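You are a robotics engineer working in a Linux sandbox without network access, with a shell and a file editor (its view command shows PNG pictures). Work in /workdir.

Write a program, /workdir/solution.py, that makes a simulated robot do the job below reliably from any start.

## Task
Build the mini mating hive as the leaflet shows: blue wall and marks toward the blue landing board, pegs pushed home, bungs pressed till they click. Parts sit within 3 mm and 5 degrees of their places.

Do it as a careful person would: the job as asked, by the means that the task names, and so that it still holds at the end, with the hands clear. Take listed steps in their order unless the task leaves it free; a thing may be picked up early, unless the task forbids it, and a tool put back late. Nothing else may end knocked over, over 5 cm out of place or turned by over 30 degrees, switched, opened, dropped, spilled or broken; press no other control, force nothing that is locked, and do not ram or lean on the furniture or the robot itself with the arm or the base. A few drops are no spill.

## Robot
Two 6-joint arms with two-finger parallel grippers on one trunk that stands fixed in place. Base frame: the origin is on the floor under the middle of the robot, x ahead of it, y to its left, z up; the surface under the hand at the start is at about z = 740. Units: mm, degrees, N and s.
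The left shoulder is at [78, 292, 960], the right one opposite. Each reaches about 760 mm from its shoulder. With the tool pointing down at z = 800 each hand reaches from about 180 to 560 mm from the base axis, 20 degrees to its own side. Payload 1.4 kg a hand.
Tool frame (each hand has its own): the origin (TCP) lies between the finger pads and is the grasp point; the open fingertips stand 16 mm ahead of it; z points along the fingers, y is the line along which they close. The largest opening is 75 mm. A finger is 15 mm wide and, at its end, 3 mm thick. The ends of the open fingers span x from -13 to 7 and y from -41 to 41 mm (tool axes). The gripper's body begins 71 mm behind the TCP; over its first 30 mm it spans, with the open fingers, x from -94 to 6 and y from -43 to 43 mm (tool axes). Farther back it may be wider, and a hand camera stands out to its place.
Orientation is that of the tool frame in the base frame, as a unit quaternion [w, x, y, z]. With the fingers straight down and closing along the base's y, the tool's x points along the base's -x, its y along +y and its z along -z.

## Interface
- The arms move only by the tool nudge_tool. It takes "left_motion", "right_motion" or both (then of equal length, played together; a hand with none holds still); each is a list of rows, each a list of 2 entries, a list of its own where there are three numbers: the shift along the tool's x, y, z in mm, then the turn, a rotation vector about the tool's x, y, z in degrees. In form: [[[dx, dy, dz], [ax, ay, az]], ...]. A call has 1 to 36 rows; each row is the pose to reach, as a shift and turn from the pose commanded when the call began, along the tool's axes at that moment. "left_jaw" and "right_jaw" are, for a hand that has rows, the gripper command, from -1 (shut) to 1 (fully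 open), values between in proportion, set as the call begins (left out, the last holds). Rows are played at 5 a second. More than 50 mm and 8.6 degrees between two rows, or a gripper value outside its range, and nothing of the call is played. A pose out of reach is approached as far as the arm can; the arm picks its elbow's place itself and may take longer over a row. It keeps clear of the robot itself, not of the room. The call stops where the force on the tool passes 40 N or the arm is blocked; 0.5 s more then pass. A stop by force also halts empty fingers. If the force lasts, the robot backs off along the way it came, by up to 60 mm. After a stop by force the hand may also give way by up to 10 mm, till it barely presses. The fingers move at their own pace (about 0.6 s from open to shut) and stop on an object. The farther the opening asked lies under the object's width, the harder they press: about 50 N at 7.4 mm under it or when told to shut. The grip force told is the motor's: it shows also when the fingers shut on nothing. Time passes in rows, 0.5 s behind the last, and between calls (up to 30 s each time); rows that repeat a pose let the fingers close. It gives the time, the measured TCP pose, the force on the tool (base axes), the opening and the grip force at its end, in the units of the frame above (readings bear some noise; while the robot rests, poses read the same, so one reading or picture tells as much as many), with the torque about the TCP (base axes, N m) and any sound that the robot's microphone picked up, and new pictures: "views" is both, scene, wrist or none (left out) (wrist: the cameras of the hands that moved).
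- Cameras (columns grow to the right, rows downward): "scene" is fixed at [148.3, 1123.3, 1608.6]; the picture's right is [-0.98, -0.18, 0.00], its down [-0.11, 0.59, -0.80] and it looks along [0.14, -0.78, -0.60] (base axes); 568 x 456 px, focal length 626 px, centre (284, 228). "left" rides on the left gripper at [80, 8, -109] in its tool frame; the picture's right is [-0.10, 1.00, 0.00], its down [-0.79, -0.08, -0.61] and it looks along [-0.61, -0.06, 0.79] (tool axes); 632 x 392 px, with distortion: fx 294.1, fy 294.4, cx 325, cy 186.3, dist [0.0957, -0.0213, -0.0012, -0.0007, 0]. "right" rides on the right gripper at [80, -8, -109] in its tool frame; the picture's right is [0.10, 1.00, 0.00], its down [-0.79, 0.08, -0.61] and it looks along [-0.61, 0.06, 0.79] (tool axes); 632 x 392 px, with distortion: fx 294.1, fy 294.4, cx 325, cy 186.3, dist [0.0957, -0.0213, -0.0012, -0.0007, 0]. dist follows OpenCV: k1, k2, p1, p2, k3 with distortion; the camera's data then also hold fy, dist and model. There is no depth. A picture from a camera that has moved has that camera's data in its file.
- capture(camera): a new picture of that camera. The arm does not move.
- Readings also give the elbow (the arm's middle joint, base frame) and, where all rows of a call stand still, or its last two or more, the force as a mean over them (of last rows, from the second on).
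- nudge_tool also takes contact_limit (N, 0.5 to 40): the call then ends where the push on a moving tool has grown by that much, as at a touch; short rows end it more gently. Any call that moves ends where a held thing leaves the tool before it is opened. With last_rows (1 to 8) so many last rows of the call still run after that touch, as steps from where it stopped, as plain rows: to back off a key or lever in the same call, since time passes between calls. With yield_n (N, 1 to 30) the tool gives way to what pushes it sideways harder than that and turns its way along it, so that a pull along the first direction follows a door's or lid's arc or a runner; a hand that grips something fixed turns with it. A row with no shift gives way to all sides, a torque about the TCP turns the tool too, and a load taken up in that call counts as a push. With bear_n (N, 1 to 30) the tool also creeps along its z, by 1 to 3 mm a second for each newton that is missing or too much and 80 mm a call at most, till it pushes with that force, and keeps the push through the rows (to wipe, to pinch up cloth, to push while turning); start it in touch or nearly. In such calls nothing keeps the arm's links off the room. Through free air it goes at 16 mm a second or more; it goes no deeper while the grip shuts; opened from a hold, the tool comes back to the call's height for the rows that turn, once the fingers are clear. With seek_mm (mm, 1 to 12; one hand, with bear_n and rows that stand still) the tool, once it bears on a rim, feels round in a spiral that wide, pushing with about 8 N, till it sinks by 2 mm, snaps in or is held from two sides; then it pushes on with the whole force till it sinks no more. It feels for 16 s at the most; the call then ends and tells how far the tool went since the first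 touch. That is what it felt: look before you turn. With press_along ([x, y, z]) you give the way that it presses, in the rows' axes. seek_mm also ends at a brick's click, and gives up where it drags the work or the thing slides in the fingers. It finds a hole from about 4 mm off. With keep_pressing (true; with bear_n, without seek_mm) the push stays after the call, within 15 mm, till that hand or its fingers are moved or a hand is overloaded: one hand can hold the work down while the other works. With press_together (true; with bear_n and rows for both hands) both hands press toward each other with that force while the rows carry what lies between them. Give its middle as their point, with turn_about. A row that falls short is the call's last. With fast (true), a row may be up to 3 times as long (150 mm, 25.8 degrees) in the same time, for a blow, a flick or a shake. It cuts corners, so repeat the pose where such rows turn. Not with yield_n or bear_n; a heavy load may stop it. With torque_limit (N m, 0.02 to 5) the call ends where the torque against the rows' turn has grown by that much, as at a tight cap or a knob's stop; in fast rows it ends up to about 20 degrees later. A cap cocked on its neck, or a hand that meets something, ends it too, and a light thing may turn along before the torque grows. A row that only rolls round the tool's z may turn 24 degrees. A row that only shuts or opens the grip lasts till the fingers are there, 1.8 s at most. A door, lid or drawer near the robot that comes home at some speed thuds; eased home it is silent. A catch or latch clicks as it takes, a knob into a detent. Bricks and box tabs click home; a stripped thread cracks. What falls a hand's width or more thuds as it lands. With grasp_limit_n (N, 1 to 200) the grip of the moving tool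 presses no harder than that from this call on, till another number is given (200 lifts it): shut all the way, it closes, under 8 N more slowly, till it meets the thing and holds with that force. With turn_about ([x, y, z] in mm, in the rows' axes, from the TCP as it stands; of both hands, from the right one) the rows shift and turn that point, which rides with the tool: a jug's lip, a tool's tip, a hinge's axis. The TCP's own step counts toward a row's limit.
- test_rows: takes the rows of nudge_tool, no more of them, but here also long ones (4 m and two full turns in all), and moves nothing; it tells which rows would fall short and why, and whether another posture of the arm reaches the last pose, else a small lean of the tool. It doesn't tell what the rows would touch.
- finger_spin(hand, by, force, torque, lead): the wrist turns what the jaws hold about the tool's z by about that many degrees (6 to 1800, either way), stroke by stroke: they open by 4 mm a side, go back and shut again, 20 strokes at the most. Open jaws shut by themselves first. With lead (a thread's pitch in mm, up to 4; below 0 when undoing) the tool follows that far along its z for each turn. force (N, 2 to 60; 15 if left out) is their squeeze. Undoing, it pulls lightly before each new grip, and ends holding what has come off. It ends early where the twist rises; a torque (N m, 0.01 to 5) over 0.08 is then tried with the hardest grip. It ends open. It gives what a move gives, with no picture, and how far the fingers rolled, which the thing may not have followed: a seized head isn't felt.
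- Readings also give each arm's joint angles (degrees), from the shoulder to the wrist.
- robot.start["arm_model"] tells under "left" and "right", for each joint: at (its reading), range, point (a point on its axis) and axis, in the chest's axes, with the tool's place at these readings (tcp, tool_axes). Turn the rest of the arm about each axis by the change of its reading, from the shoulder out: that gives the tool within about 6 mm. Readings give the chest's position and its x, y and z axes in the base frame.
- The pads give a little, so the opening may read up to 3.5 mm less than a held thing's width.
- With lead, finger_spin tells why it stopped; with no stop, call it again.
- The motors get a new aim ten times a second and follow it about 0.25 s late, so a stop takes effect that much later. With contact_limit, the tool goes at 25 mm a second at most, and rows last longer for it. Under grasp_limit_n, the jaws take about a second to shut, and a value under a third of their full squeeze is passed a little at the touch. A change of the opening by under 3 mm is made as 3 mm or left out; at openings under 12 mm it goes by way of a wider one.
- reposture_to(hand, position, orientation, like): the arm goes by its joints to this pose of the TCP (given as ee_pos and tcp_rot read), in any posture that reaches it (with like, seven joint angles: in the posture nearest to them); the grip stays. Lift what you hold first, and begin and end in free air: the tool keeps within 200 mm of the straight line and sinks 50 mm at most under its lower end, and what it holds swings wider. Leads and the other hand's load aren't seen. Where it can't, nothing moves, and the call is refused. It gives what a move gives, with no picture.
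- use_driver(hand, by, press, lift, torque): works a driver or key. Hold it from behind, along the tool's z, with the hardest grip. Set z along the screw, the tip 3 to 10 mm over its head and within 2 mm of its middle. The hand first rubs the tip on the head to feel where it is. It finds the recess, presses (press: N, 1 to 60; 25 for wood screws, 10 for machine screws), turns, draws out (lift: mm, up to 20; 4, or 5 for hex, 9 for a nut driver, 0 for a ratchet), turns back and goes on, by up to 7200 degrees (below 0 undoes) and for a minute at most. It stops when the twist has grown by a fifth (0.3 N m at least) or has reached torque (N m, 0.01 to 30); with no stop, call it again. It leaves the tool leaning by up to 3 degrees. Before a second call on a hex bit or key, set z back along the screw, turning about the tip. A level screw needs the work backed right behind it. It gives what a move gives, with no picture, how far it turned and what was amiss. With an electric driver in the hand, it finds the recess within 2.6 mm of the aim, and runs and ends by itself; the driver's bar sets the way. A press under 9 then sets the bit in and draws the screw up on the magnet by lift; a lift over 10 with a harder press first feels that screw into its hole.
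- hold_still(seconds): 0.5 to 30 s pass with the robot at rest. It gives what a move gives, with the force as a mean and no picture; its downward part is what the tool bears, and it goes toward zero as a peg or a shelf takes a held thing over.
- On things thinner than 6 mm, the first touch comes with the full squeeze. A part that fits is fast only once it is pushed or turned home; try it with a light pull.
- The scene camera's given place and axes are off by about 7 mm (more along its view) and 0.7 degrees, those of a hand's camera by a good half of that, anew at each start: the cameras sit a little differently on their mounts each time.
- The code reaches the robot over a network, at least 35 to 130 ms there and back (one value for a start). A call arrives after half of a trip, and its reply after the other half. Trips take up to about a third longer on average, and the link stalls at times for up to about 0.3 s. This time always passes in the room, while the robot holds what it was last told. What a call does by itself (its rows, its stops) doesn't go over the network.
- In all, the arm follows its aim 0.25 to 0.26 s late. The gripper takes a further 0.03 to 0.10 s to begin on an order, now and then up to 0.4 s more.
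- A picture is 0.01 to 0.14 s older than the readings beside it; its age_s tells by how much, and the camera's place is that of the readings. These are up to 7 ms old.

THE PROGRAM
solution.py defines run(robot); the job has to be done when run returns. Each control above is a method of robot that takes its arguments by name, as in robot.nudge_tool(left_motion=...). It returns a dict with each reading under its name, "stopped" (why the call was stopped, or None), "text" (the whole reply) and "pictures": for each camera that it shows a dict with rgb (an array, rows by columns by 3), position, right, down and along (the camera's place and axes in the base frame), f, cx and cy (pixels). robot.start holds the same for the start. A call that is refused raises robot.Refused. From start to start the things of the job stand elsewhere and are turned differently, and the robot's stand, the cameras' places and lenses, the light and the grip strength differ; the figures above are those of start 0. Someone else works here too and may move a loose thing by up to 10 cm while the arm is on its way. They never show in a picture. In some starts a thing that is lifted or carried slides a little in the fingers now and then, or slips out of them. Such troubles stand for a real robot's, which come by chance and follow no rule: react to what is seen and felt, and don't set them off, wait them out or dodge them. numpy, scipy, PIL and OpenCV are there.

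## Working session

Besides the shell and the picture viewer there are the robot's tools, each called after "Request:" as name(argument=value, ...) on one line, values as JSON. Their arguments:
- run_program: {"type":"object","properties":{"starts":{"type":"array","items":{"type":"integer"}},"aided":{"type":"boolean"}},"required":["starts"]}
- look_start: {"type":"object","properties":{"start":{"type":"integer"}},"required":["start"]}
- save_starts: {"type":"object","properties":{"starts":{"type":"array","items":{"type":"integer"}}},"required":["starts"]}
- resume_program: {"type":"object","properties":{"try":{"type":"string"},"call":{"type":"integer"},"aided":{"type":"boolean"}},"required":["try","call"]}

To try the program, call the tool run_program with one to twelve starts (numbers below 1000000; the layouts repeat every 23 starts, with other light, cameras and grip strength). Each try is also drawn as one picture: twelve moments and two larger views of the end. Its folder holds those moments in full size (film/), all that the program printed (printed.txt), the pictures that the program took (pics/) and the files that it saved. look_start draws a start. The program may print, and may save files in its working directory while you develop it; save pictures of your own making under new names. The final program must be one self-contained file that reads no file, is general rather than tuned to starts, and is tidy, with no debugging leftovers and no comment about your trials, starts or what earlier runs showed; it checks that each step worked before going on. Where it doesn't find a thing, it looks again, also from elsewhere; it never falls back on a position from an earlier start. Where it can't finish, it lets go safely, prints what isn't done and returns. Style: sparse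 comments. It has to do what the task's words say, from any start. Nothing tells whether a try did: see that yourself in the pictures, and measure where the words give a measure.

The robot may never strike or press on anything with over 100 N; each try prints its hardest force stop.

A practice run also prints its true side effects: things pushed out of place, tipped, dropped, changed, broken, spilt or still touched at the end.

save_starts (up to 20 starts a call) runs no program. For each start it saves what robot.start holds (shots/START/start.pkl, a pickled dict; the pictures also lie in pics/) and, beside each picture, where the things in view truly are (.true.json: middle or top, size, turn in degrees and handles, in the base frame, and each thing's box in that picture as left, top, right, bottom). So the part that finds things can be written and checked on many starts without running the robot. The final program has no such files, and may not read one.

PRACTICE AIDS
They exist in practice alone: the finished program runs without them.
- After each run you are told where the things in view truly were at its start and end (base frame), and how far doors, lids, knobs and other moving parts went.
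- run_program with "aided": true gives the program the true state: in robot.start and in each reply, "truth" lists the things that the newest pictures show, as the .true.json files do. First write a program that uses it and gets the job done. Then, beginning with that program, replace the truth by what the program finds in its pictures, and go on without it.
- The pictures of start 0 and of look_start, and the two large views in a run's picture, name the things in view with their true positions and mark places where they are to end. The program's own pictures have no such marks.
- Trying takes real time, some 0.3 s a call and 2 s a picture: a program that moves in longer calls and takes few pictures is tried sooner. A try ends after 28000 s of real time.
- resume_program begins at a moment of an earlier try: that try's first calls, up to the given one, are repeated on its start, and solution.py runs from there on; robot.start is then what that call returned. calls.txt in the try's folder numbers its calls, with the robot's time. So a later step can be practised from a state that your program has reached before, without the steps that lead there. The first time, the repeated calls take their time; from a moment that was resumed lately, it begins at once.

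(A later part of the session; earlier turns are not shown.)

```bash
cd /workdir && cat src/f_find.py src/g_space.py
```

```text
# ---------------------------------------------------------------- finding things by their colours

# an area of (log(red / green), log(blue / green)) and a range of log(green), in hundredths and relative to the table
TONES = {TABLE: (rect(-9, 9, -9, 9), -50, 25), PLY: (rect(-40, -10, -5, 28), 55, 200), PINE: (rect(-36, -5, -10, 17), 10, 200), PRINT: (rect(-40, -10, 0, 35), 30, 200),
         WHITE: ([(-40, 17), (-22, 4), (-6, 4), (-15, 35), (-40, 35)], -20, 200), STEEL: (rect(-37, -19, 17, 37), -35, 52),
         GLASS: (rect(-37, -19, 15, 33), 0, 50), BLACK: (rect(-37, -7, 6, 37), -200, -35), RACK: (rect(-10, 10, -30, -2), 20, 80),
         BLUE: (rect(-130, -50, 30, 130), -200, 200), GREEN: (rect(-130, -50, -130, -10), -200, 200),
         ORANGE: (rect(20, 48, -130, -45), -200, 200), WAX: (rect(-12, 12, -110, -40), -200, 50),
         YELLOW: ([(-38, -8), (-20, -10), (-8, -35), (18, -55), (20, -130), (-30, -130)], -90, 200),
         RED: ([(22, 21), (22, 45), (130, 45), (130, -30), (80, -20), (55, 10)], -200, 200),
         BRICK: ([(20, 6), (45, 4), (70, -20), (70, -55), (40, -50), (20, -15)], -200, 200)}
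rng = np.random.default_rng(0)
DIRECTIONS = np.array([unit([np.cos(2.4 * k + 1), np.sin(2.4 * k + 1), np.tan(np.arcsin(k / 100 - .995))]) for k in range(200)])


@functools.lru_cache(24)
def tones(view):
    """The three channels, in hundredths and with 128 for the table."""
    r, g, b = cv2.split(np.log(cv2.GaussianBlur(view.rgb, (0, 0), .7).astype(np.float32) + 6))
    tone = np.stack([r - g - .34, b - g + .34, g - 4.48])
    coarse = tone[:, ::6, ::6].reshape(3, -1)
    table = coarse[:, (abs(coarse) < [[.12], [.12], [.45]]).all(0)]
    middle = np.median(table, 1)[:, None, None] if table.shape[1] > 500 else 0
    return np.clip((tone - middle) * 100 + 128.5, 0, 255).astype(np.uint8)


@functools.lru_cache(None)
def tone_tables(colour):
    area, low, high = TONES[colour]
    hues = cv2.fillPoly(np.zeros((256, 256), np.float32), [np.array(area) + 128], 1)
    return cv2.GaussianBlur(hues, (0, 0), 2.5), np.clip(np.minimum(np.arange(256) - 128 - low, high + 128 - np.arange(256)) / 15 + .5, 0, 1).astype(np.float32)


def colour_share(view, colour):
    (red, blue, light), (hues, lights) = tones(view), tone_tables(colour)
    return hues[blue, red] * cv2.LUT(light, lights)


@functools.lru_cache(None)
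def confusable(a, b):
    return a == PRINT or a == GREY and b in (WHITE, STEEL, GLASS, BLACK, PRINT) or a in TONES and all((x * y).max() > .6 for x, y in zip(tone_tables(a), tone_tables(b)))


def probes(items, reach, up, top, most=80):
    """For each colour, pairs of points just inside and just outside the borders of its faces."""
    pairs = {}
    for shape, T in items:
        for loops, normal, colour, lift in shape.faces:
            shows = colour in TONES and up @ T[:3, :3] @ normal > (.5 if colour == RACK else -.5)
            for k, loop in enumerate(loops if shows else []):
                a = shape.vertices[loop]
                along = np.roll(a, -1, 0) - a
                area, length = np.cross(a, along).sum(0) @ normal / 2, norm(along, axis=1)
                if k and abs(area) < 300:
                    continue
                i = rng.choice(len(a), rng.poisson(length.sum() / 3), p=length / length.sum())
                border = a[i] + rng.random((len(i), 1)) * along[i]
                out = np.cross(along[i], normal) / length[i, None] * np.sign(area) * (-1 if k else 1)
                inner, outer = border - out * min(.7 * reach, abs(area) / length.sum()), border + out * reach
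                clear = (abs(outer[:, None] - shape.blocks[:, :3]) > shape.blocks[:, 3:] + .5).any(2).all(1) | (lift > 0)
                pairs.setdefault(colour, []).extend(apply(T, np.stack([inner, outer], 1)[clear & (apply(T, inner) @ up < top)]))
    return {colour: (np.array(p)[rng.permutation(len(p))[:most]], len(p) ** .5) for colour, p in pairs.items() if p}


@functools.lru_cache(None)
def surface_points(shape, count=150):
    """Points spread over the faces of a shape, their normals, and from which directions nothing of it hides them."""
    corners, normals = [], []
    for loops, normal, _, _ in shape.faces:
        loop = shape.vertices[loops[0]]
        corners += [(loop.mean(0), loop[i - 1], loop[i]) for i in range(len(loop))]
        normals += [normal] * len(loop)
    corners = np.array(corners)
    area = np.cumsum(norm(np.cross(corners[:, 1] - corners[:, 0], corners[:, 2] - corners[:, 0]), axis=1))
    k = np.searchsorted(area, (np.arange(count) + .5) / count * area[-1])
    points, normals = (rng.dirichlet([1, 1, 1], count)[..., None] * corners[k]).sum(1), np.array(normals)[k]
    relative = shape.blocks[:, :3] - points[:, None]
    own = (abs(relative + .3 * normals[:, None]) < shape.blocks[:, 3:]).all(2)
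    middle, half = relative / DIRECTIONS[:, None, None], shape.blocks[:, 3:] / abs(DIRECTIONS[:, None, None])
    hit = (middle + half).min(3) > np.maximum((middle - half).max(3), .3)
    return points, normals, ~(hit & ~own).any(2)


def evolve(Ts, judge, centre, radius, free, finest):
    """Improves the best of these poses by trial, keeping unlike ones alive; gives (score, pose), best first."""
    scores = judge(Ts)
    for keep, spread in zip((240, 160, 120, 100, 80, 70, 60, 50, 50, 50), np.geomspace(.25 * radius + 4 * finest, finest, 10)):
        order = np.argsort(-scores)[:4 * keep]
        marks = np.c_[Ts[order, :3, :3].reshape(-1, 9), (Ts[order, :3, :3] @ centre + Ts[order, :3, 3]) / radius]
        rivals = np.tril(cdist(marks, marks) < .8, -1).sum(1)
        Ts = np.repeat(Ts[order[np.argsort(-scores[order] * .85 ** rivals)[:keep]]], 12, 0)
        change = rng.normal(size=(len(Ts), 6)) * free * spread * (np.arange(len(Ts)) % 12 > 0)[:, None] * rng.random((len(Ts), 1))
        R = Rotation.from_rotvec(change[:, 3:] / radius).as_matrix() @ Ts[:, :3, :3]
        Ts[:, :3, 3] += change[:, :3] + (Ts[:, :3, :3] - R) @ centre
        Ts[:, :3, :3] = R
        scores = judge(Ts).reshape(-1, 12)
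        Ts, scores = Ts[np.arange(len(scores)) * 12 + scores.argmax(1)], scores.max(1)
    return [(scores[k], Ts[k]) for k in np.argsort(-scores)]


def moved_points(Ts, points):
    return ((Ts[:, :3].reshape(-1, 4).astype(np.float32)) @ np.c_[points, np.ones(len(points))].T.astype(np.float32)).reshape(len(Ts), 3, -1)


class Finder:
    """Looks for things in a set of views, leaving out what known things hide or explain."""

    def __init__(self, world, views, ignore=()):
        self.sights = []
        for view in views:
            world.recall(view)
            eye = inv(view.arm.camera())
            items = [(t.shape, eye @ t.T) for t in world.in_view(view.arm, view) if t not in ignore]
            depth, face = view.render(items)
            free = 1 / np.maximum(cv2.dilate(np.where(view.valid & ~view.behind_hand, depth, 1), np.ones((3, 3))), 1e-4)
            self.sights.append((view, eye, free, face.astype(np.int16), [f[2] for shape, _ in items for f in shape.faces]))

    def evidence(self, sight, colour):
        """For each pixel: how well it shows the colour, and up to what distance that tells something."""
        view, _, free, face, colours = sight
        known = {c: confusable(c, colour) for c in set(colours)}
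        unclear = cv2.dilate(np.array([known[c] for c in colours] + [0], np.uint8)[face], np.ones((5, 5)))
        return cv2.merge([colour_share(view, colour), np.where(unclear, -1, free).astype(np.float32)])

    def volume(self, colour, low, size, step):
        """How consistently each cell of a box shows the colour."""
        nx, ny, nz = size.tolist()
        total, weight = np.full((nz, ny, nx), .03, np.float32), np.full((nz, ny, nx), .4, np.float32)
        for sight in self.sights:
            view, eye, image = sight[0], sight[1], self.evidence(sight, colour)
            K = np.array([[view.f, 0, view.c[0]], [0, view.f, view.c[1]], [0, 0, 1]])
            across = (np.arange(nx) * eye[2, 0] + np.arange(ny)[:, None] * eye[2, 1]).astype(np.float32) * step
            for k in range(nz):
                corner = apply(eye, low + k * step * UP)
                share, free = cv2.split(cv2.warpPerspective(image, K @ np.c_[eye[:3, :2] * step, corner], (nx, ny),
                                                            flags=cv2.WARP_INVERSE_MAP | cv2.INTER_NEAREST))
                distance = across + np.float32(corner[2] + step / 2)
                w = ((distance < free) & (distance > 50)) * (1e5 / (distance * distance + 3e4))
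                total[k] += w * share
                weight[k] += w
        return np.pad(total / weight, 1)

    def search(self, items, low, high, rest=None, step=4., avoid=(), turn=180):
        """Likely poses in a box. With rest they are that pose, turned and shifted over the table."""
        up, free = (0 * UP, np.ones(6)) if rest is None else (rest[2, :3], np.array([1, 1, 0, 0, 0, 1]))
        pairs, volumes, starts = probes(items, step, up, high[2] - TABLE_Z + 1), {}, []
        for colour, (points, _) in pairs.items():
            top = high[2] if rest is None else min(apply(rest, points)[..., 2].max() + step, high[2])
            volume = volumes[colour] = self.volume(colour, low, np.ceil((np.r_[high[:2], max(top, low[2])] - low) / step).astype(int) + 1, step)
            for place in avoid:
                volume[tuple(slice(max(i - 5, 0), max(i + 8, 0)) for i in ((place - low) / step).astype(int)[::-1])] *= .1
            for point in points[:12, 0]:
                layer = 0 if rest is None else int(np.clip((apply(rest, point)[2] - low[2]) / step + 1.5, 1, len(volume) - 2))
                part, n = volume if rest is None else volume[layer:layer + 1], 700 // len(pairs)
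                cells = np.flatnonzero(part >= .3 * part.max())
                chance = part.ravel()[cells].astype(float) ** 3
                places = low + step * (np.transpose(np.unravel_index(rng.choice(cells, n, p=chance / chance.sum()), part.shape))[:, ::-1] - 1)
                Ts = np.tile(np.eye(4) if rest is None else rest, (n, 1, 1))
                turns = Rotation.random(n, rng) if rest is None else Rotation.from_rotvec(rng.uniform(-turn, turn, (n, 1)) * RAD * UP)
                Ts[:, :3, :3] = turns.as_matrix() @ Ts[:, :3, :3]
                Ts[:, :3, 3] += (places - Ts[:, :3, :3] @ point - Ts[:, :3, 3]) * free[:3]
                starts.append(Ts)

        def judge(Ts):
            total, to_cells = 0, pose(1.5 - low / step, np.eye(3) / step) @ Ts
            for colour, (points, weight) in pairs.items():
                x, y, z = np.moveaxis(moved_points(to_cells, points.reshape(-1, 3)).astype(np.int32), 1, 0)
                values = volumes[colour].ravel()[np.ravel_multi_index((z, y, x), volumes[colour].shape, mode="clip")]
                total = total + weight * (values[:, ::2].mean(1) - (.6 if rest is not None else .8) * values[:, 1::2].mean(1))
            return total / sum(weight for _, weight in pairs.values())

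        Ts, points = np.concatenate(starts), np.vstack([p[:, 0] for p, _ in pairs.values()])
        return evolve(Ts, judge, points.mean(0), norm(points.std(0)), free, step / 4)

    def orient(self, shape, place):
        """Likely poses of a part of one colour near a place, by how well outline and shading fit the views."""
        points, normals, bare = surface_points(shape)
        centre, colour, merits, used = points.mean(0), shape.faces[0][2], [], []
        cloud = place + rng.normal(size=(60, 3)) * shape.radius / 3
        for view, eye, free, *_ in self.sights:
            around = apply(eye, cloud)
            limit = cv2.remap(free, *view.pixels(around)[None].astype(np.float32).transpose(2, 0, 1), cv2.INTER_NEAREST)[0]
            merits.append(np.mean((limit > around[:, 2] - shape.radius) & (around[:, 2] > 50)) ** 2 / norm(around.mean(0)))
        for k in np.argsort(merits)[::-1][:np.count_nonzero(merits)][:7]:
            view, eye = self.sights[k][:2]
            share, free = cv2.split(self.evidence(self.sights[k], colour))
            lit = np.clip((tones(view)[0].astype(np.float32) + tones(view)[2] - 281) / 30, -1, 1)
            used.append((view, eye, cv2.merge([2 * share - .9, .5 * share * lit, free])))

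        def judge(Ts):
            total, upward = np.zeros(len(Ts)), np.clip((Ts[:, 2, :3] @ normals.T - .45) / .35, -1, 1).astype(np.float32)
            for view, eye, image in used:
                seen = eye @ Ts
                x, y, z = np.moveaxis(moved_points(seen, points), 1, 0)
                toward = inv(seen)[:, :3, 3] - centre
                toward /= norm(toward, axis=1)[:, None]
                facing = np.maximum(toward @ normals.T, 0).astype(np.float32) * bare[(toward @ DIRECTIONS.T).argmax(1)]
                scale = np.float32(view.f) / np.maximum(z, 20)
                fits, lit, free = cv2.split(cv2.remap(image, x * scale + np.float32(view.c[0]), y * scale + np.float32(view.c[1]), cv2.INTER_LINEAR))
                total += (facing * (fits + lit * upward) * (z < free + 3)).mean(1)
            sunk = np.maximum(TABLE_Z - 1 - moved_points(Ts, points)[:, 2].min(1), 0)
            return total * 4 / max(len(used), 1) - .04 * sunk

        Ts = np.tile(np.eye(4), (2400, 1, 1))
        square = Rotation.from_rotvec(rng.uniform(-3.2, 3.2, (1200, 1)) * UP) * Rotation.create_group("O")[rng.integers(24, size=1200)]
        Ts[:, :3, :3] = np.r_[Rotation.random(1200, rng).as_matrix(), square.as_matrix()]
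        Ts[:, :3, 3] = place - Ts[:, :3, :3] @ centre + rng.normal(size=(len(Ts), 3)) * shape.radius / 12
        return evolve(Ts, judge, centre, norm(points.std(0)), np.ones(6), .5)


    def table_outline(self):
        low, step = np.array([0, -900, TABLE_Z]), 8.
        shown = self.volume(TABLE, low, np.array([140, 225, 1]), step)[1, 1:-1, 1:-1] > .45
        cells = cv2.findNonZero(cv2.dilate(cv2.erode(shown.astype(np.uint8), np.ones((5, 5))), np.ones((7, 7))))
        return cv2.approxPolyDP(cv2.convexHull(cells), 1, True)[:, 0] * step + low[:2]


ON_TABLE = pose([0, 0, TABLE_Z])


def best_views(world, centre, views):
    ranked = []
    for view in views:
        world.recall(view)
        x, y, z = apply(inv(view.arm.camera()), centre)
        ranked.append(max(z, 1) * (1 + (x / z) ** 4 + 8 * (y / z) ** 4 + 4 * (y > 0) * (1 - min(abs(x / z), .8))) + 1e6 * (z < 40))
    return [views[k] for k in np.argsort(ranked)]


def agreement(world, bodies, views):
    """Fits these bodies to the views; gives the share of their edges that was found."""
    scores = []
    for view in views:
        world.recall(view)
        scores += world.observe(view.arm, view, bodies, .3).values()
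    return sum(share * n for share, n in scores) / (sum(n for _, n in scores) + 5)


def distinct(found, shape, most):
    kept = []
    for score, T in found:
        points = apply(T, shape.vertices[::max(len(shape.vertices) // 24, 1)])
        if score > .6 * found[0][0] and len(kept) < most and all(
                norm(points[:, None] - apply(other, shape.vertices), axis=2).min(1).max() > 4 + .05 * shape.radius for _, other in kept):
            kept.append((score, T))
    return kept


def trials(world, group, found, views, spread):
    """Tries poses of a group [(body, pose in the group)] against the edges; gives (merit, share of edges, state) for each."""
    results, before, first = [], world.snapshot(), group[0][0]
    for score, T in found:
        first.reset(T, spread)
        for body, place in group[1:]:
            body.reset(T @ place, [1, 1, .2, .5, .2, .5], first)
        share = agreement(world, [body for body, _ in group], best_views(world, apply(T, first.shape.centre), views)[:5])
        results.append((share + min(score, 1) / 2, share, world.snapshot()))
        world.restore(before)
    return results


def locate(world, body, views, low, high, rests=(), contents=(), likely=()):
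    """Finds a part: at the likely poses, else resting in one of these ways, else in any pose. Gives the share of its edges found."""
    group, shape, tried = [(body, np.eye(4)), *contents], body.shape, []
    items = [(b.shape, T) for b, T in group]
    results = trials(world, group, [(1, T) for T in likely], views, LOOSE * 1.2 if body.loose else LYING * 3)
    finder = Finder(world, views, [b for b, _ in group])
    for rest in list(rests) * (1 + (len(rests) == 1)) + [None] * 3 * body.loose:
        if max((share for _, share, _ in results), default=0) > .62:
            break
        found = finder.search(items, low, high, rest, avoid=tried)
        if rest is None:
            tried.append(apply(found[0][1], shape.weight_centre))
        if rest is None and shape.radius < 60:
            found = finder.orient(shape, apply(found[0][1], surface_points(shape)[0].mean(0)))
        found = distinct(found, shape, 7 if shape.radius < 60 else 3)
        if rest is not None and len(shape.turns) == 1 and found:
            found.append((found[0][0], found[0][1] @ pose(shape.centre) @ pose(R=rz(180)) @ pose(-shape.centre)))
        results += trials(world, group, found, views, LOOSE * 1.5 if rest is None else LYING * 4)
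    _, share, state = max(results, key=lambda result: result[0], default=(0, 0, world.snapshot()))
    world.restore(state)
    return share

# ---------------------------------------------------------------- room to move (boxes: their poses and half sizes)

MM_PER_DEGREE = np.array([8, 8, 7, 4, 3.5, 2.5])
LINK_BLOCKS = {1: extent(-42, 42, -45, 45, 140, 300), 2: extent(-42, 245, -42, 42, -38, 95), 3: extent(-75, 75, -42, 42, -110, 40)}
HAND_BLOCKS = np.array([extent(-97, 9, -47, 47, -104, -64), extent(-82, -6, -38, 38, -170, -104),
                        extent(-6, 62, -24, 24, -160, -104), extent(58, 104, -28, 28, -142, -90)])


def finger_blocks():
    z, back, _, outer = np.array(FINGER[::-1]).T
    cuts = [16, 11, 4, -8, -18, -28, -38, -70]
    return np.array([extent(np.interp(low, z, back), 6.5, 0, np.interp(low, z, outer), low, high) for high, low in zip(cuts, cuts[1:])])


FINGER_BLOCKS = finger_blocks()


def placed(T, blocks):
    boxes = np.repeat(T[..., None, :, :], blocks.shape[-2], -3)
    boxes[..., :3, 3] += (T[..., None, :3, :3] @ blocks[..., :3, None])[..., 0]
    return boxes, np.broadcast_to(blocks[..., 3:], boxes.shape[:-2] + (3,))


def joined(boxes):
    return np.concatenate([T for T, _ in boxes], -3), np.concatenate([half for _, half in boxes], -2)


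def hand_boxes(T, opening):
    finger = FINGER_BLOCKS + np.asarray(opening)[..., None, None] * [0, .5, 0, 0, 0, 0]
    return joined([placed(T, finger), placed(T, finger * [1, -1, 1, 1, 1, 1]), placed(T, HAND_BLOCKS)])


def arm_boxes(arm, q, opening, load=None):
    """Boxes of an arm at these motor angles; load is (shape, its pose in the tool)."""
    frames = [arm.base() @ frame for frame in links(arm.side, arm.true_angles(q, 0))]
    boxes = [hand_boxes(frames[6], opening)] + [placed(frames[k], block[None]) for k, block in LINK_BLOCKS.items()]
    return joined(boxes + ([placed(frames[6] @ load[1], load[0].blocks)] if load else []))


def separation(A, a, B, b):
    """The widest gap between pairs of boxes along any separating axis; negative where they overlap."""
    M = inv(A) @ B
    R, Q, t, i, j = M[:, :3, :3], abs(M[:, :3, :3]), M[:, :3, 3:], [1, 2, 0], [2, 0, 1]
    a, b = a[:, :, None], b[:, None, :]
    faces_a = abs(t) - a - (Q * b).sum(2, keepdims=True)
    faces_b = abs((t * R).sum(1, keepdims=True)) - b - (Q * a).sum(1, keepdims=True)
    edges = abs(t[:, j] * R[:, i] - t[:, i] * R[:, j]) - a[:, i] * Q[:, j] - a[:, j] * Q[:, i] - b[:, :, i] * Q[:, :, j] - b[:, :, j] * Q[:, :, i]
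    edges = np.where(Q < .999, edges / np.sqrt(np.maximum(1 - Q * Q, 1e-3)), -1e3)
    return np.maximum(np.maximum(faces_a, faces_b), edges).max((1, 2), initial=-1e3)


def clearance(movers, obstacles, reach=30.):
    """For each row of moving boxes the least gap to the obstacles, up to the reach."""
    (A, a), (B, b), result = movers, obstacles, np.full(len(movers[0]), float(reach))
    span = (abs(B[:, :3, :3]) @ b[..., None])[..., 0] + reach
    for first in range(0, len(A), 200):
        T, half = A[first:first + 200].reshape(-1, 4, 4), a[first:first + 200].reshape(-1, 3)
        size = (abs(T[:, :3, :3]) @ half[..., None])[..., 0]
        low, high = T[:, :3, 3] - size, T[:, :3, 3] + size
        near = np.flatnonzero(((B[:, :3, 3] + span > np.fmin.reduce(low)) & (B[:, :3, 3] - span < np.fmax.reduce(high))).all(1))
        touching = True
        for k in range(3):
            touching = touching & (B[near, k, 3] + span[near, k] > low[:, k, None]) & (B[near, k, 3] - span[near, k] < high[:, k, None])
        i, j = np.nonzero(touching)
        np.minimum.at(result, first + i // A.shape[1], separation(T[i], half[i], B[near[j]], b[near[j]]))
    return result


def strain(q):
    """How awkward a posture is; infinite where the arm cannot hold it."""
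    spare = np.minimum(q - np.maximum(Q_MIN, [-120, -45, 26, -90, 20, -120]), np.minimum(Q_MAX, [120, 120, 170, 90, 160, 120]) - q)
    cost = (np.maximum(1 - spare / [20, 20, 25, 8, 25, 15], 0) ** 2).sum(-1) + (abs(q[..., 4] - 90) / 70) ** 2
    return np.where((spare > .5).all(-1), cost, np.inf)


def find_path(side, start, goal, room):
    """Postures from start to goal between which straight moves keep clear; room gives the clearance of postures."""
    ends = np.array([start, goal])
    cramped = room(ends)

    def free(q):
        ramps = .7 * cramped - 1 + margin / 120 * cdist(q * MM_PER_DEGREE, ends * MM_PER_DEGREE)
        return room(q) >= np.minimum(ramps.min(1), margin)

    def passable(a, b):
        q = np.linspace(a, b, int(norm((a - b) * MM_PER_DEGREE) / 14) + 3)[1:-1]
        return free(q[len(q) // 6::len(q) // 3 + 1]).all() and free(q).all()

    for count, margin in ((150, 22), (400, 20), (600, 13)):
        if passable(start, goal):
            return ends
        along, size = np.clip(rng.uniform(-.5, 1.5, (count, 1)), 0, 1), rng.uniform(0, count / 250, (count, 1))
        Ts = forward(side, start + along * (goal - start))
        Ts[:, :3, 3] += rng.normal(size=(count, 3)) * 60 * size + rng.uniform(10, 180, (count, 1)) * UP
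        nodes = inverse(side, Ts) + rng.normal(size=(count, 6)) * [4, 4, 6, 14, 12, 18] * size
        nodes[:, 3] = np.minimum(nodes[:, 3], 84)
        nodes = nodes[strain(nodes) < 3]
        nodes = np.vstack([ends, nodes[free(nodes)]])
        lengths, proven = cdist(nodes * MM_PER_DEGREE, nodes * MM_PER_DEGREE) ** 1.15 + 150, set()
        for _ in range(count):
            previous, path = dijkstra(lengths, indices=0, return_predecessors=True)[1], [1]
            if previous[1] < 0:
                break
            while path[0]:
                path.insert(0, previous[path[0]])
            for a, b in zip(path, path[1:]):
                if (a, b) not in proven and not passable(nodes[a], nodes[b]):
                    lengths[a, b] = lengths[b, a] = 0
                    break
                proven.add((a, b))
            else:
                return nodes[path]
    return None


# ---------------------------------------------------------------- grasps

PAD = np.array([(x, 0, z) for z in np.arange(15, -14, -2.) for x in np.arange(5.5, -26, -2) if x > -5.8 - .75 * (16 - z)])
HAND_CORNERS = np.array([(6.5, 0, 16), (-9, 0, 16), (-97, 47, -64), (9, 47, -64), (104, 28, -90)]).T
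FINGER_PLAY, HOVER = 9.5, 55.


def backed(distance):
    return pose([0, 0, -distance])


@functools.lru_cache(None)
def grasps_of(shape):
    """Tool poses in the part's frame, with the width they pinch and a cost for how badly they hold."""
    poses, widths, costs = [], [], []
    for (axis, block), angle, flip in itertools.product(shape.grips, range(0, 360, 15), (1, -1)):
        centre, half, y = block[:3], block[3:], np.eye(3)[axis] * flip
        z = rot(np.eye(3)[axis] * angle) @ np.eye(3)[axis - 1]
        x = np.cross(y, z)
        across = abs(x) @ half
        for offset in np.linspace(-across, across, 2 * int(np.clip(across / 3.5, 2, 7)) + 1)[1:-1]:
            line = centre + offset * x + np.arange(-150, 150.)[:, None] * z
            inside = line[(abs(line - centre) <= half + .01).all(1)]
            for depth in [d for d in (4, 8, 12, 17, 25) if d < len(inside) + 6 and (d > 4 or len(inside) < 8 or half[axis] > 8)]:
                T = pose(inside[0] + (depth - 16) * z, np.c_[x, y, z])
                touch = apply(T, PAD)
                touch = touch[(abs(touch - centre) <= half + .01).all(1)]
                if len(touch) >= 7:
                    lever = norm(touch.mean(0) - shape.weight_centre)
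                    poses.append(T)
                    widths.append(2 * half[axis])
                    costs.append(14 / len(touch) + 2 / norm(touch.std(0)) + (lever / 70) ** 2 + .15 * (angle % 90 > 0))
    poses, widths, costs = np.array(poses), np.array(widths), np.array(costs)
    room = np.min([clearance(hand_boxes(poses @ backed(d), widths + FINGER_PLAY), placed(np.eye(4), shape.blocks), 3) for d in (0, 15, 35)], 0)
    keep = (room > 1.2) & (costs < 5)
    return poses[keep], widths[keep], costs[keep]


def way_between(T, end):
    """The motions that take a part from a pose part of the way, and all the way, to another."""
    return np.array([blend(T, end, .4), end]) @ inv(T)


def lifting(height):
    return way_between(np.eye(4), pose(height * UP))


def reach_costs(hand, tools, widths, out):
    """The strain of holding a part with the tool at these poses, of backing off, and of taking the part along a way out."""
    x, y, z, height = (tools[..., 2, k, None] for k in range(4))
    lowest = (height + x * HAND_CORNERS[0] + z * HAND_CORNERS[2] - abs(y) * np.maximum(HAND_CORNERS[1], (widths[:, None] + FINGER_PLAY) / 2 + 3)).min(-1)
    costs, chosen = np.full(lowest.shape, np.inf), (lowest > TABLE_Z + .8) & (z[..., 0] < .5)
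    costs[chosen] = strain(hand.angles_for(tools[chosen]))
    chosen = np.isfinite(costs)
    costs[chosen] += (strain(hand.angles_for(tools[chosen] @ backed(HOVER))) + strain(hand.angles_for(out[1] @ tools[chosen]))) / 3
    return costs


def crowding(hand, tools, widths, out, obstacles):
    """A cost for how little room the hand has at these poses and on its ways to them."""
    room = np.full(len(tools), 8.)
    for moved, back, extra in ((np.eye(4), 0, 0), (np.eye(4), 18, 1), (np.eye(4), HOVER, 6), (out[0], 0, 1), (out[1], 0, 3)):
        alive = np.flatnonzero(room > .8)
        q = hand.angles_for(moved @ tools[alive] @ backed(back))
        room[alive] = np.minimum(room[alive], clearance(arm_boxes(hand, q, widths[alive] + FINGER_PLAY), obstacles, 8 + extra) - extra)
    return np.where(room > .8, 3 / np.maximum(room, .8) - .375, np.inf)


def hold_costs(hand, Ts, poses, widths, out, obstacles, extra=0):
    """For each grasp the least cost over these alternative poses of the part, and which pose has it."""
    tools = Ts[:, None] @ poses
    costs = reach_costs(hand, tools, widths, out) + np.reshape(extra, (-1, 1))
    i, j = np.nonzero(np.isfinite(costs))
    costs[i, j] += crowding(hand, tools[i, j], widths[j], out, obstacles)
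    return costs.min(0), costs.argmin(0)
```

```bash
cd /workdir && cat src/h_hand.py src/j_route.py
```

```text
# ---------------------------------------------------------------- moving a hand

STANDOFF, SHOULDER = 4.5, np.eye(6)[1]


def eased(count):
    return (1 - np.cos(np.pi * np.arange(1, count + 1) / count)) / 2


class Trouble(Exception):
    """A step did not go as planned."""


class NoWay(Trouble):
    """An arm cannot get to a pose."""


class Mislaid(Trouble):
    def __init__(self, part):
        super().__init__(f"the {part.name} is not where it was thought to be")
        self.part = part


class Hand(ArmModel):
    """A joint slides when its command leads it by its friction, and rests when the command is on it. The friction is learnt on the way."""
    STIFFNESS = np.array([80, 80, 80, 10, 10, 10]) * RAD * 1000
    EXTRA_LAG = np.array([.1, 0, 0, .45, .4, .45])
    SCATTER = np.array([.8, .8, .8, .08, .08, .08])

    def __init__(self, world, name, robot):
        super().__init__(world, name)
        self.robot, self.load, self.width, self.adrift, self.clicked = robot, None, 0., False, False
        self.learnt, self.doubt = np.r_[np.ones(6), np.zeros(7)], np.diag(np.r_[[.13] * 6, [.06] * 6, 0] ** 2)
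        world.arms.append(self)
        self.read(robot.start)

    def read(self, reply):
        super().read(reply)
        self.reply, self.posture = reply, (self.q, self.play, self.opening)

    def take_in(self, reply):
        self.clicked |= "snap" in reply["text"] or "click" in reply["text"]
        for hand in self.world.arms:
            hand.read(reply)
            if reply["stopped"] or f"{hand.name} hand out of reach" in reply["text"]:
                hand.command, hand.adrift = hand.q, True

    @property
    def empty(self):
        return self.opening < 1.1

    def carry(self, part, width=0.):
        self.load, self.width = part, width or self.width
        self.doubt[12] = self.doubt[:, 12] = 0
        self.learnt[12] = part.shape.weight if part else 0
        self.doubt[12, 12] = (self.learnt[12] / 2) ** 2

    def boxes(self, q, opening=None):
        return arm_boxes(self, q, self.opening if opening is None else opening, self.load and (self.load.shape, self.load.local))

    def motion(self, q, points):
        """How points of the tool frame move for one degree of each joint."""
        twists, points = joint_twists(self.side, q), apply(forward(self.side, q), np.reshape(points, (-1, 3)))
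        return twists[:3] + np.cross(twists[3:].T, points[:, None]).transpose(0, 2, 1) * RAD

    def give(self, q, point, force):
        """The lead of the commands that makes a point of the tool push with this force."""
        return force @ self.motion(q, point)[0] / RAD / self.STIFFNESS

    def lead(self, q, ways):
        """The lead that slides the joints these ways, and how it depends on what is learnt."""
        lever = self.motion(q, [-44, 0, -136])[0, 2] / RAD / 1000
        friction = [.59, .04, .45, .78, .73, .88] + abs(lever) * [0, 3.8, 1.9, 4.1, 20, 0]
        weight = self.give(q, apply(self.load.local, self.load.shape.weight_centre), UP) if self.load else np.zeros(6)
        terms = np.c_[np.diag(ways * friction), np.eye(6), weight]
        return terms @ self.learnt + lever * [0, .6, .77, .65, 11, 0], terms

    def scatter(self, q):
        """Covariance of where the sliding joints end up."""
        J = np.linalg.inv(adjoint(inv(forward(self.side, q))) @ joint_twists(self.side, q)) * self.SCATTER
        return J @ J.T + .07 ** 2 * np.eye(6)

    def nudge(self, rows, opening=None, **options):
        if opening is not None:
            options[self.name + "_jaw"] = float(np.clip(opening / 37.5 - 1, -1, 1))
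        options[self.name + "_motion"] = [[row[:3].tolist(), row[3:].tolist()] for row in rows]
        self.take_in(self.robot.nudge_tool(**options))

    def send(self, commands, opening=None):
        commands = np.clip(commands, Q_MIN - .4, Q_MAX + .4)
        if not np.isfinite(commands).all():
            raise Trouble("a pose is out of reach")
        for first in range(0, len(commands), 36):
            self.regain_track()
            batch, before = commands[first:first + 36], self.command
            self.command = batch[-1]
            try:
                self.nudge([untwist(inv(forward(self.side, before)) @ T) for T in forward(self.side, batch)], None if first else opening, fast=True)
            except self.robot.Refused as reason:
                self.command, self.adrift = before, True
                raise Trouble(f"the {self.name} arm refused a move: {reason}")
            if self.reply["stopped"]:
                raise Trouble(f"the {self.name} arm {self.reply['stopped']}")
            if self.load and self.empty:
                raise Mislaid(self.load)

    def regain_track(self):
        """Rows count from the command, which a stop changes. This sets it to the present pose."""
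        if self.adrift:
            position, orientation, angles = (list(self.reply[f"{self.name}_{key}"]) for key in ("ee_pos", "tcp_rot", "joint angles"))
            with contextlib.suppress(self.robot.Refused):
                reply = self.robot.reposture_to(hand=self.name, position=position, orientation=orientation, like=angles)
                self.command, self.adrift = self.q, False
                self.take_in(reply)

    def drive(self, path, opening=None, free=False, extra=0):
        """Goes through these postures, one a row. Joints that would hardly move are left at rest."""
        path = np.vstack([self.link, path])
        if not np.isfinite(path).all():
            raise Trouble("a pose is out of reach")
        path = np.where(np.ptp(path, axis=0) > .06, path, path[0])
        steps = np.diff(np.vstack([path[0], path, path[-1]]), axis=0)
        ways = np.sign(np.where(steps[:-1] != 0, steps[:-1], steps[1:]))
        commands = path + [self.lead(q, way)[0] for q, way in zip(path, ways)] + extra
        commands[1:-1] += self.EXTRA_LAG * (steps[1:-2] + steps[2:-1]) / 2
        self.send(np.vstack([commands, commands[-1]]), opening)
        slid = (ways[-1] != 0) & (ways[-1] * (path[-1] - path[max(len(path) - 4, 0)]) > .15)
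        if free and slid.any():
            H, miss = self.lead(path[-1], ways[-1])[1][slid], (path[-1] - self.link)[slid]
            self.doubt += np.diag(np.r_[[.008] * 12, 0] ** 2)
            precision = np.linalg.inv(H @ self.doubt @ H.T + self.scatter(path[-1])[np.ix_(slid, slid)])
            surprise = miss @ precision @ miss
            gain = self.doubt @ H.T @ precision / max(1, surprise / 10) * (surprise < 40)
            self.learnt, self.doubt = self.learnt + gain @ miss, self.doubt - gain @ H @ self.doubt
            self.adrift |= bool(surprise > 60)
            if surprise > 40: say("   surprise", round(surprise), miss.round(1), slid * 1)  #dev

    def follow(self, path, opening=None):
        rows = []
        for a, b in zip(path, path[1:]):
            shift, turn = gap(forward(self.side, a), forward(self.side, b))
            rows += [a + (b - a) * share for share in eased(int(max(shift / 40, turn / 9, abs(b - a).max() / 8)) + 3)]
        self.drive(rows, opening)

    def line(self, start, T):
        """Postures that take the tool straight from a posture to a pose."""
        begin = self.tool_at(start)
        shift, turn = gap(begin, T)
        shares = eased(int(np.sqrt(max(shift, 3 * turn))) + 1)
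        path = self.angles_for(np.array([blend(begin, T, share) for share in shares]))
        return path + np.outer(1 - shares, start - self.angles_for(begin))

    def glide(self, T, opening=None, free=True):
        self.drive(self.line(self.link, T), opening, free)

    def aim(self, points, goals, axes, slack, usual, beyond):
        """Trims the arm until the shoulder alone would lower points of the tool to their goals. Gives its step to there and beyond."""
        for tries in range(9):
            A, b = axes @ self.motion(self.link, points), (goals - apply(self.T, points)) @ axes.T
            rate, height = A[:, 2].mean(0), -b[:, 2].mean()
            rise = SHOULDER / rate[1]
            A, b = (A - (A @ rise)[..., None] * rate) / slack[:, None], (b + height * A @ rise) / slack
            say("      aim", abs(b).max(0).round(1), round(height, 1), (usual - self.link + height * rise).round(1))  #dev
            if abs(b).max() < 1 + max(tries - 4, 0) / 4 or tries == 8:
                return -(height + beyond) * rise
            change = self.best_trim(A.reshape(-1, 6) / np.sqrt(len(b)), b.ravel() / np.sqrt(len(b)), usual - self.link)
            if not STANDOFF - 1.5 < height + rate @ change < STANDOFF + 2.5:
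                change += rise * (STANDOFF - height - rate @ change)
            self.drive([self.link + .7 * change, self.link + change], free=True)

    def best_trim(self, A, b, stray):
        """The change of a few joints that best solves A @ change = b, as each joint that moves adds its scatter."""
        options, scatter = [], self.scatter(self.link)
        for chosen in map(np.array, itertools.product((False, True), repeat=6)):
            if chosen.any() and not chosen[1]:
                B = A * chosen
                change = np.linalg.solve(B.T @ B + np.eye(6) / 2, B.T @ b + stray * chosen / 2)
                cost = norm(b - B @ change) ** 2 + (np.trace(B @ scatter @ B.T) + norm(stray - change) ** 2) / 2
                options.append((cost + 9 * (abs(change[chosen]).min() < .07), change))
        return min(options, key=lambda option: option[0])[1]

    def swing(self, q, point, shift):
        """The turn of shoulder and wrist that shifts a point of the tool."""
        return np.linalg.solve(self.motion(q, point)[0][:, [1, 3, 4]], shift) @ np.eye(6)[[1, 3, 4]]

    def rises(self, q, point, way):
        """1 if swinging the wrist along this way lifts a point of the tool, -1 if it lowers it."""
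        return 1 if self.swing(q, point, way)[1] > 0 else -1

    def bear(self, point, force, shift=np.zeros(3)):
        """Pushes with a point of the tool while shoulder and wrist shift it a little."""
        q, step = self.link, self.swing(self.link, point, shift)
        ways = np.sign(step + SHOULDER * .03)
        command = q + step + self.lead(q, ways)[0] + self.give(q, point, force)
        self.send(self.command + np.outer([.25, .45, .6, .75, .9, 1, 1], command - self.command))

    def click_home(self, point):
        """Presses down with a point of the tool, harder and harder, till something clicks or the wrist can do no more."""
        for force in range(4, 33, 4):
            if not self.clicked and abs(self.give(self.link, point, force * UP)).max() < 11.5:
                self.bear(point, -force * UP)
                say("   pressed", force, self.T[2, 3].round(1), self.reply[self.name + "_wrist_force"], self.clicked)  #dev

    def set_jaw(self, opening, **options):
        self.nudge([np.zeros(6)], opening, **options)

    def relax(self):
        self.send([self.link + self.lead(self.link, np.zeros(6))[0]])

# ---------------------------------------------------------------- choosing how a part gets to its seat

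# pose: in the floor's frame; gates: distances from it at which the part can catch; slack: how far it may be off there, along and across the hive;
# hosts: the parts it fits into; shy, dip: how short and how tilted a snug part lands; way: the way out;
# drops: heights from which it slides home; hover: where it waits, if not on its way out; tilt: its dip across the hive while it is high up
Seat = collections.namedtuple("Seat", "name pose gates slack hosts shy dip way drops hover tilt",
                              defaults=((), (1.5, 1.5), (), (0, 0), (0, 0), UP, (0,), (), 0))
SIDES, ENDS = ("long wall",), ("blue wall", "green wall")
SEATS = [Seat("screen", pose([-24, 0, 10]), [5], (1, 1), shy=(2.5, 2.5), dip=(2.5, 3.5)),
         *[Seat("long wall", pose([0, y, 1]), [14], (1.5, .5), shy=(0, 1.5), dip=(0, 4)) for y in (60, -60)],
         Seat("blue wall", pose([-102.5, 0, 15], rz(-90)), [100, 50], (1.6, 1.3), SIDES),
         Seat("green wall", pose([102.5, 0, 15], rz(90)), [100, 50], (1.6, 1.3), SIDES),
         Seat("partition", pose([54.5, 0, 15], rz(90)), [100, 50], (1.6, 1.3), SIDES),
         Seat("cup", pose([78.5, 0, 10], rz(90)), [128, 105, 5], (1.2, 1.1), hover=(0, 0, 150), tilt=-14),
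         Seat("ladder", pose([78.5, 0, 13.5], rz(90)), [126, 95], (.9, 1.2), ("cup",)),
         *[Seat("frame", pose([x, 0, 38.5], rz(90)), [78, 13], (1.3, 1), SIDES) for x in NOTCHES],
         Seat("yellow slide", pose([-107.5, 0, 15], rz(-90)), [50], (.6, 2), ENDS[:1], drops=(0, 14, 28), hover=(-13, 0, 66)),
         Seat("white slide", pose([107.5, 0, 15], rz(90)), [50], (.6, 2), ENDS[1:], drops=(0, 14, 28), hover=(13, 0, 66)),
         Seat("cover", pose([0, 0, 115]), [23], (1, 1.5), ENDS, (1.8, 0), (-.6, 0)),
         Seat("lid", pose([0, 0, 118]), [20], (1, 1), ENDS, (1.8, 0), (-.6, 0)),
         *[Seat("peg", pose([105 * s, 0, 123], rz(90 + 90 * s)), [23.5], (1, 1.2), (end,), way=np.array([s, 0, 0])) for s, end in zip((-1, 1), ENDS)],
         *[Seat("bung", pose([x, y, 138]), [12], (1.1, 1.1), ("cover",)) for x, y in COLLARS]]
Grasp = collections.namedtuple("Grasp", "pose width lean", defaults=(0,))
Move = collections.namedtuple("Move", "cost grasp kind details", defaults=(np.inf, None, None, None))
DETOUR = 6.


def cheapest(moves):
    return min([Move(), *moves], key=lambda move: move.cost)


def leaning(angle):
    """A far part is pinched with the hand leaning out; it swings square in the fingers once it is free."""
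    return pose([0, 0, 10], rx(angle)) @ pose([0, 0, -10])


def draw(costs, count, replace=False):
    """Indices of cheap entries, with some dearer ones among them."""
    if replace:
        chance = np.exp(costs.min() - costs)
        return rng.choice(len(costs), count, p=chance / chance.sum())
    return np.argsort(costs + rng.uniform(0, 2, len(costs)))[:min(count, np.isfinite(costs).sum())]


def way_out(shape, T, way, obstacles):
    """The shift that takes a part at this pose clear of its surroundings."""
    shifts = np.arange(20, 160, 5.)[:, None] * way + 15 * UP * (1 - way[2])
    return shifts[np.argmax(clearance(placed(np.array([pose(shift) @ T for shift in shifts]), shape.blocks), obstacles, 12) > 11)]


def hover_shift(shape, base, seat, obstacles):
    return base[:3, :3] @ seat.hover if seat.hover else way_out(shape, base @ seat.pose, base[:3, :3] @ seat.way, obstacles)


@functools.lru_cache(None)
def meeting_poses(hand):
    Ts = np.tile(np.eye(4), (6000, 1, 1))
    Ts[:, :3, 3] = rng.uniform([270, -200, 880], [460, 200, 1010], (len(Ts), 3))
    Ts[:, :3, :3] = Rotation.from_euler("ZYZ", rng.uniform([-130, 80, -180], [130, 180, 180], (len(Ts), 3)), degrees=True).as_matrix()
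    return Ts[strain(hand.angles_for(Ts)) < 1.5]


class Planner:
    """Weighs three moves for a held part: to its seat, to the other hand, or down on the table for a new grasp."""

    def __init__(self, site, part, seat, unfilled):
        self.site, self.part, self.shape, floor = site, part, part.shape, site.floor.T
        self.poses, self.widths, self.costs = grasps_of(part.shape)
        planned = [placed(floor @ s.pose, site.named(s.name)[0].shape.blocks) for s in unfilled]
        self.obstacles = site.obstacles(part)
        self.at_seat = joined([self.obstacles] + planned[:[s is seat for s in unfilled].index(True)])
        self.at_end = joined([self.obstacles] + planned)
        self.endings = list(itertools.product(seat.drops, part.shape.turns))
        self.goals = np.array([floor @ pose(seat.way * drop) @ seat.pose @ turn for drop, turn in self.endings])
        home, tilt = floor @ seat.pose, floor[:3, :3] @ [-seat.tilt, 0, 0]
        self.out = way_between(home, pose(home[:3, 3] + hover_shift(part.shape, floor, seat, self.at_seat), rot(tilt) @ home[:3, :3]))
        self.seating = {hand: self.costs + self.seat_costs(hand, self.poses, self.widths)[0] for hand in site.hands}

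    def seat_costs(self, hand, poses, widths):
        """A bung is best pressed from straight above."""
        costs, endings = hold_costs(hand, self.goals, poses, widths, self.out, self.at_seat, [drop / 14 for drop, _ in self.endings])
        return costs + (self.part.name == "bung") * 6 * (1 + poses[:, 2, 2]), endings

    def pick_costs(self, hand, T, obstacles, lean=0, chosen=slice(None)):
        return hold_costs(hand, T @ self.shape.turns, self.poses[chosen] @ leaning(lean), self.widths[chosen] + abs(lean) / 4,
                          lifting(way_out(self.shape, T, UP, obstacles)[2]), obstacles)

    def first_move(self, aside=False):
        """The hand and the move that begins with the best grasp on the lying part."""
        best = Move()
        for lean in (0, 8, -8, 14, -14, 20, -20, 26, -26, 32, -32):
            extra = abs(lean) / 5 + 2 * bool(lean)
            if best.cost < extra + 3:
                break
            options = []
            for hand in self.site.hands:
                costs, turns = self.pick_costs(hand, self.part.T, self.obstacles, lean)
                options.append((hand, costs + extra, turns))
            for detours in (False, True)[aside:]:
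                for hand, costs, turns in options:
                    if detours and best.cost > (costs + self.costs).min() + DETOUR + 2:
                        move = self.detour(hand, self.poses, self.widths, costs + self.costs, aside)
                    else:
                        total = costs + self.seating[hand] + (np.inf if aside else 0)
                        move = Move(total.min(), total.argmin(), "seat")
                    if move.cost < best.cost:
                        k = move.grasp
                        best = move._replace(grasp=Grasp(self.shape.turns[turns[k]] @ self.poses[k], self.widths[k], lean), details=hand)
        return best

    def next_move(self, hand, aside=False):
        """What a hand does best with the part as it now holds it."""
        poses, widths = inv(self.part.local)[None], np.array([hand.width])
        (cost,), (ending,) = self.seat_costs(hand, poses, widths)
        direct = Move(np.inf if aside else cost, 0, "seat", self.endings[ending])
        best = direct if direct.cost < DETOUR + 2 else cheapest([direct, self.detour(hand, poses, widths, np.zeros(1), aside)])
        return best if best.kind else self.tipping(hand)

    def detour(self, hand, poses, widths, spent, aside):
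        return cheapest([self.laying(hand, poses, widths, spent), Move() if aside else self.passing(hand, poses, widths, spent)])

    def passing(self, giver, poses, widths, spent):
        taker = self.site.other(giver)
        if not np.isfinite(spent.min() + self.seating[taker].min()):
            return Move()
        i, j, k = np.unique([draw(spent / 2, 2500, True), draw(self.seating[taker] / 2, 2500, True), rng.integers(len(self.shape.turns), size=2500)], axis=1)
        between, room = inv(poses[i]) @ self.shape.turns[k] @ self.poses[j], np.full(len(i), 8.)
        room[between[:, 2, 2] > .95 - .5 * (norm(between[:, :3, 3], axis=1) < 70)] = 0
        for width in np.unique(widths[i]):
            for giver_back, taker_back in ((0, 0), (0, 20), (20, 0), (0, HOVER), (HOVER, 0)):
                alive = np.flatnonzero((room > 2.5) & (widths[i] == width))
                room[alive] = np.minimum(room[alive], clearance(hand_boxes(between[alive] @ backed(taker_back), self.widths[j[alive]] + FINGER_PLAY),
                                                                hand_boxes(backed(giver_back), width + FINGER_PLAY), 20) - 5 * (giver_back + taker_back > 20))
        pair_costs = np.where(room > 2.5, spent[i] + self.seating[taker][j] + 8 / np.maximum(room, 1) - 1, np.inf)
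        pairs, Ts = draw(pair_costs, 50), meeting_poses(giver)
        over_hive = np.maximum(1.5 - norm(Ts[:, :2, 3] - self.site.floor.T[:2, 3], axis=1) / 150, 0)
        costs = strain(giver.angles_for(Ts)) + strain(giver.angles_for(Ts @ backed(HOVER))) / 3 + (Ts[:, 2, 3] - 880) / 150 + over_hive
        costs = costs + pair_costs[pairs, None] + reach_costs(taker, (Ts[:, None] @ between[pairs]), self.widths[j[pairs]], lifting(0)).T
        for n, m in zip(*np.unravel_index(draw(costs.ravel() * 4, 60), costs.shape)):
            p, T = pairs[n], Ts[m]
            giving = arm_boxes(giver, giver.angles_for(np.array([T, T @ backed(HOVER)])), widths[i[p]] + FINGER_PLAY)
            taking = arm_boxes(taker, taker.angles_for(np.array([T @ between[p] @ backed(d) for d in (0, HOVER)])), self.widths[j[p]] + FINGER_PLAY)
            load = placed((T @ inv(poses[i[p]]))[None], self.shape.blocks)
            links_only = [(boxes[0][0, -3:], boxes[1][0, -3:]) for boxes in (giving, taking)]
            if min(clearance(boxes, self.obstacles).min() for boxes in (giving, taking, load)) > 22 and min(
                    clearance(taking, links_only[0]).min(), clearance(giving, links_only[1]).min(), clearance(load, joined(links_only))[0]) > 12:
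                return Move(costs[n, m] + DETOUR - 1, i[p], "pass", (T, Grasp(self.shape.turns[k[p]] @ self.poses[j[p]], self.widths[j[p]])))
        return Move()

    def free_spots(self):
        """Places on the table with room for the part, each with a cost."""
        radius, outline = self.shape.radius, self.site.outline.astype(np.float32)
        spots = np.array([pose([x, y, 0]) for x in range(240, 541, 20) for y in range(-500, 501, 20)
                          if cv2.pointPolygonTest(outline, (x, y), True) > min(radius, 80) + 15])
        free = clearance(placed(spots, extent(0, 0, 0, 0, 880, TABLE_Z + 2)[None]), [part[self.at_end[0][:, 2, 3] > TABLE_Z - 20] for part in self.at_end], 150)
        merit, chosen = np.minimum(free - radius, 75) - norm(abs(spots[:, :2, 3]) - [330, 150], axis=1) / 8, []
        for k in np.argsort(-merit):
            if free[k] > min(radius, 50) + 12 and len(chosen) < 6 and all(norm(spots[k] - spots[c]) > 90 for c in chosen):
                chosen.append(k)
        return [(spots[k], (merit.max() - merit[k]) / 60) for k in chosen]

    def tipping(self, hand):
        """The last resort: the part is set on the table as low as it can be held, and may tip over there."""
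        moves, shape, local = [], self.shape, self.part.local
        for (spot, cost), yaw, pitch, roll in itertools.product(self.free_spots, range(-120, 121, 40), (0, 25, 50, 75), (-90, -45, 0, 45, 90)):
            T = pose(R=facing(yaw, pitch, roll)) @ local
            middle = apply(T, shape.weight_centre)
            height = middle[2] - apply(T, shape.vertices)[:, 2].min()
            T = spot @ pose((TABLE_Z + height) * UP - middle) @ T
            moves.append(Move(cost + height / 10, 0, "lay", T))
        tools, widths = np.reshape([move.details for move in moves], (-1, 4, 4)) @ inv(local), np.full(len(moves), hand.width)
        costs = reach_costs(hand, tools, widths, lifting(25))
        moves = [move._replace(cost=move.cost + cost) for move, cost in zip(moves, costs)]
        for move in sorted(moves, key=lambda move: move.cost)[:min(60, np.isfinite(costs).sum())]:
            roomy = clearance(placed((pose(10 * UP) @ move.details)[None], shape.blocks), self.obstacles)[0] > 5
            if roomy and crowding(hand, (move.details @ inv(local))[None], widths[:1], lifting(25), self.obstacles)[0] < np.inf:
                return move
        return Move()

    def layings(self):
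        """Poses on free parts of the table, and an estimate of the cost of going on from each."""
        shape = self.shape
        entries = [(spot @ pose(R=rz(yaw)) @ rest, 15 / tip + cost)
                   for spot, cost in self.free_spots for rest, tip in shape.rests if tip > 13 for yaw in np.arange(0, 360, 30) + rng.uniform(0, 30)]
        Ts, costs = np.reshape([T for T, _ in entries], (-1, 4, 4)), np.array([cost for _, cost in entries])
        roomy = clearance(placed(pose(10 * UP) @ Ts, shape.blocks), self.at_end) > 8
        Ts, costs, onward = Ts[roomy], costs[roomy], np.full(roomy.sum(), 3 * DETOUR)
        for hand, turn in itertools.product(self.site.hands, shape.turns[::max(len(shape.turns) // 2, 1)]):
            k = draw(self.seating[hand], 70)
            onward = np.minimum(onward, (reach_costs(hand, (Ts @ turn)[:, None] @ self.poses[k], self.widths[k], lifting(25)) + self.seating[hand][k]).min(1, initial=np.inf))
        return Ts, costs, onward

    def laying(self, hand, poses, widths, spent):
        (Ts, costs, onward), chosen, moves = self.layings, draw(spent, 50), []
        if not len(chosen) or not len(Ts):
            return Move()
        table = reach_costs(hand, Ts[:, None] @ poses[chosen], widths[chosen], lifting(25)) + spent[chosen] + costs[:, None]
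        n, k = np.unravel_index(draw(3 * (table + onward[:, None]).ravel(), 400), table.shape)
        here = table[n, k]
        k = chosen[k]
        here += crowding(hand, Ts[n] @ poses[k], widths[k], lifting(25), self.obstacles)
        order = draw(3 * (here + onward[n]), 400)
        for m in order[np.sort(np.unique(n[order], return_index=True)[1])][:10]:
            if here[m] + onward[n[m]] + DETOUR + .5 < cheapest(moves).cost:
                later = 3 * DETOUR
                for next_hand in self.site.hands:
                    some = draw(self.seating[next_hand], 150)
                    later = min(later, (self.pick_costs(next_hand, Ts[n[m]], self.at_end, 0, some)[0] + self.seating[next_hand][some]).min(initial=np.inf))
                moves.append(Move(here[m] + later + DETOUR, k[m], "lay", Ts[n[m]]))
        return cheapest(moves)
```

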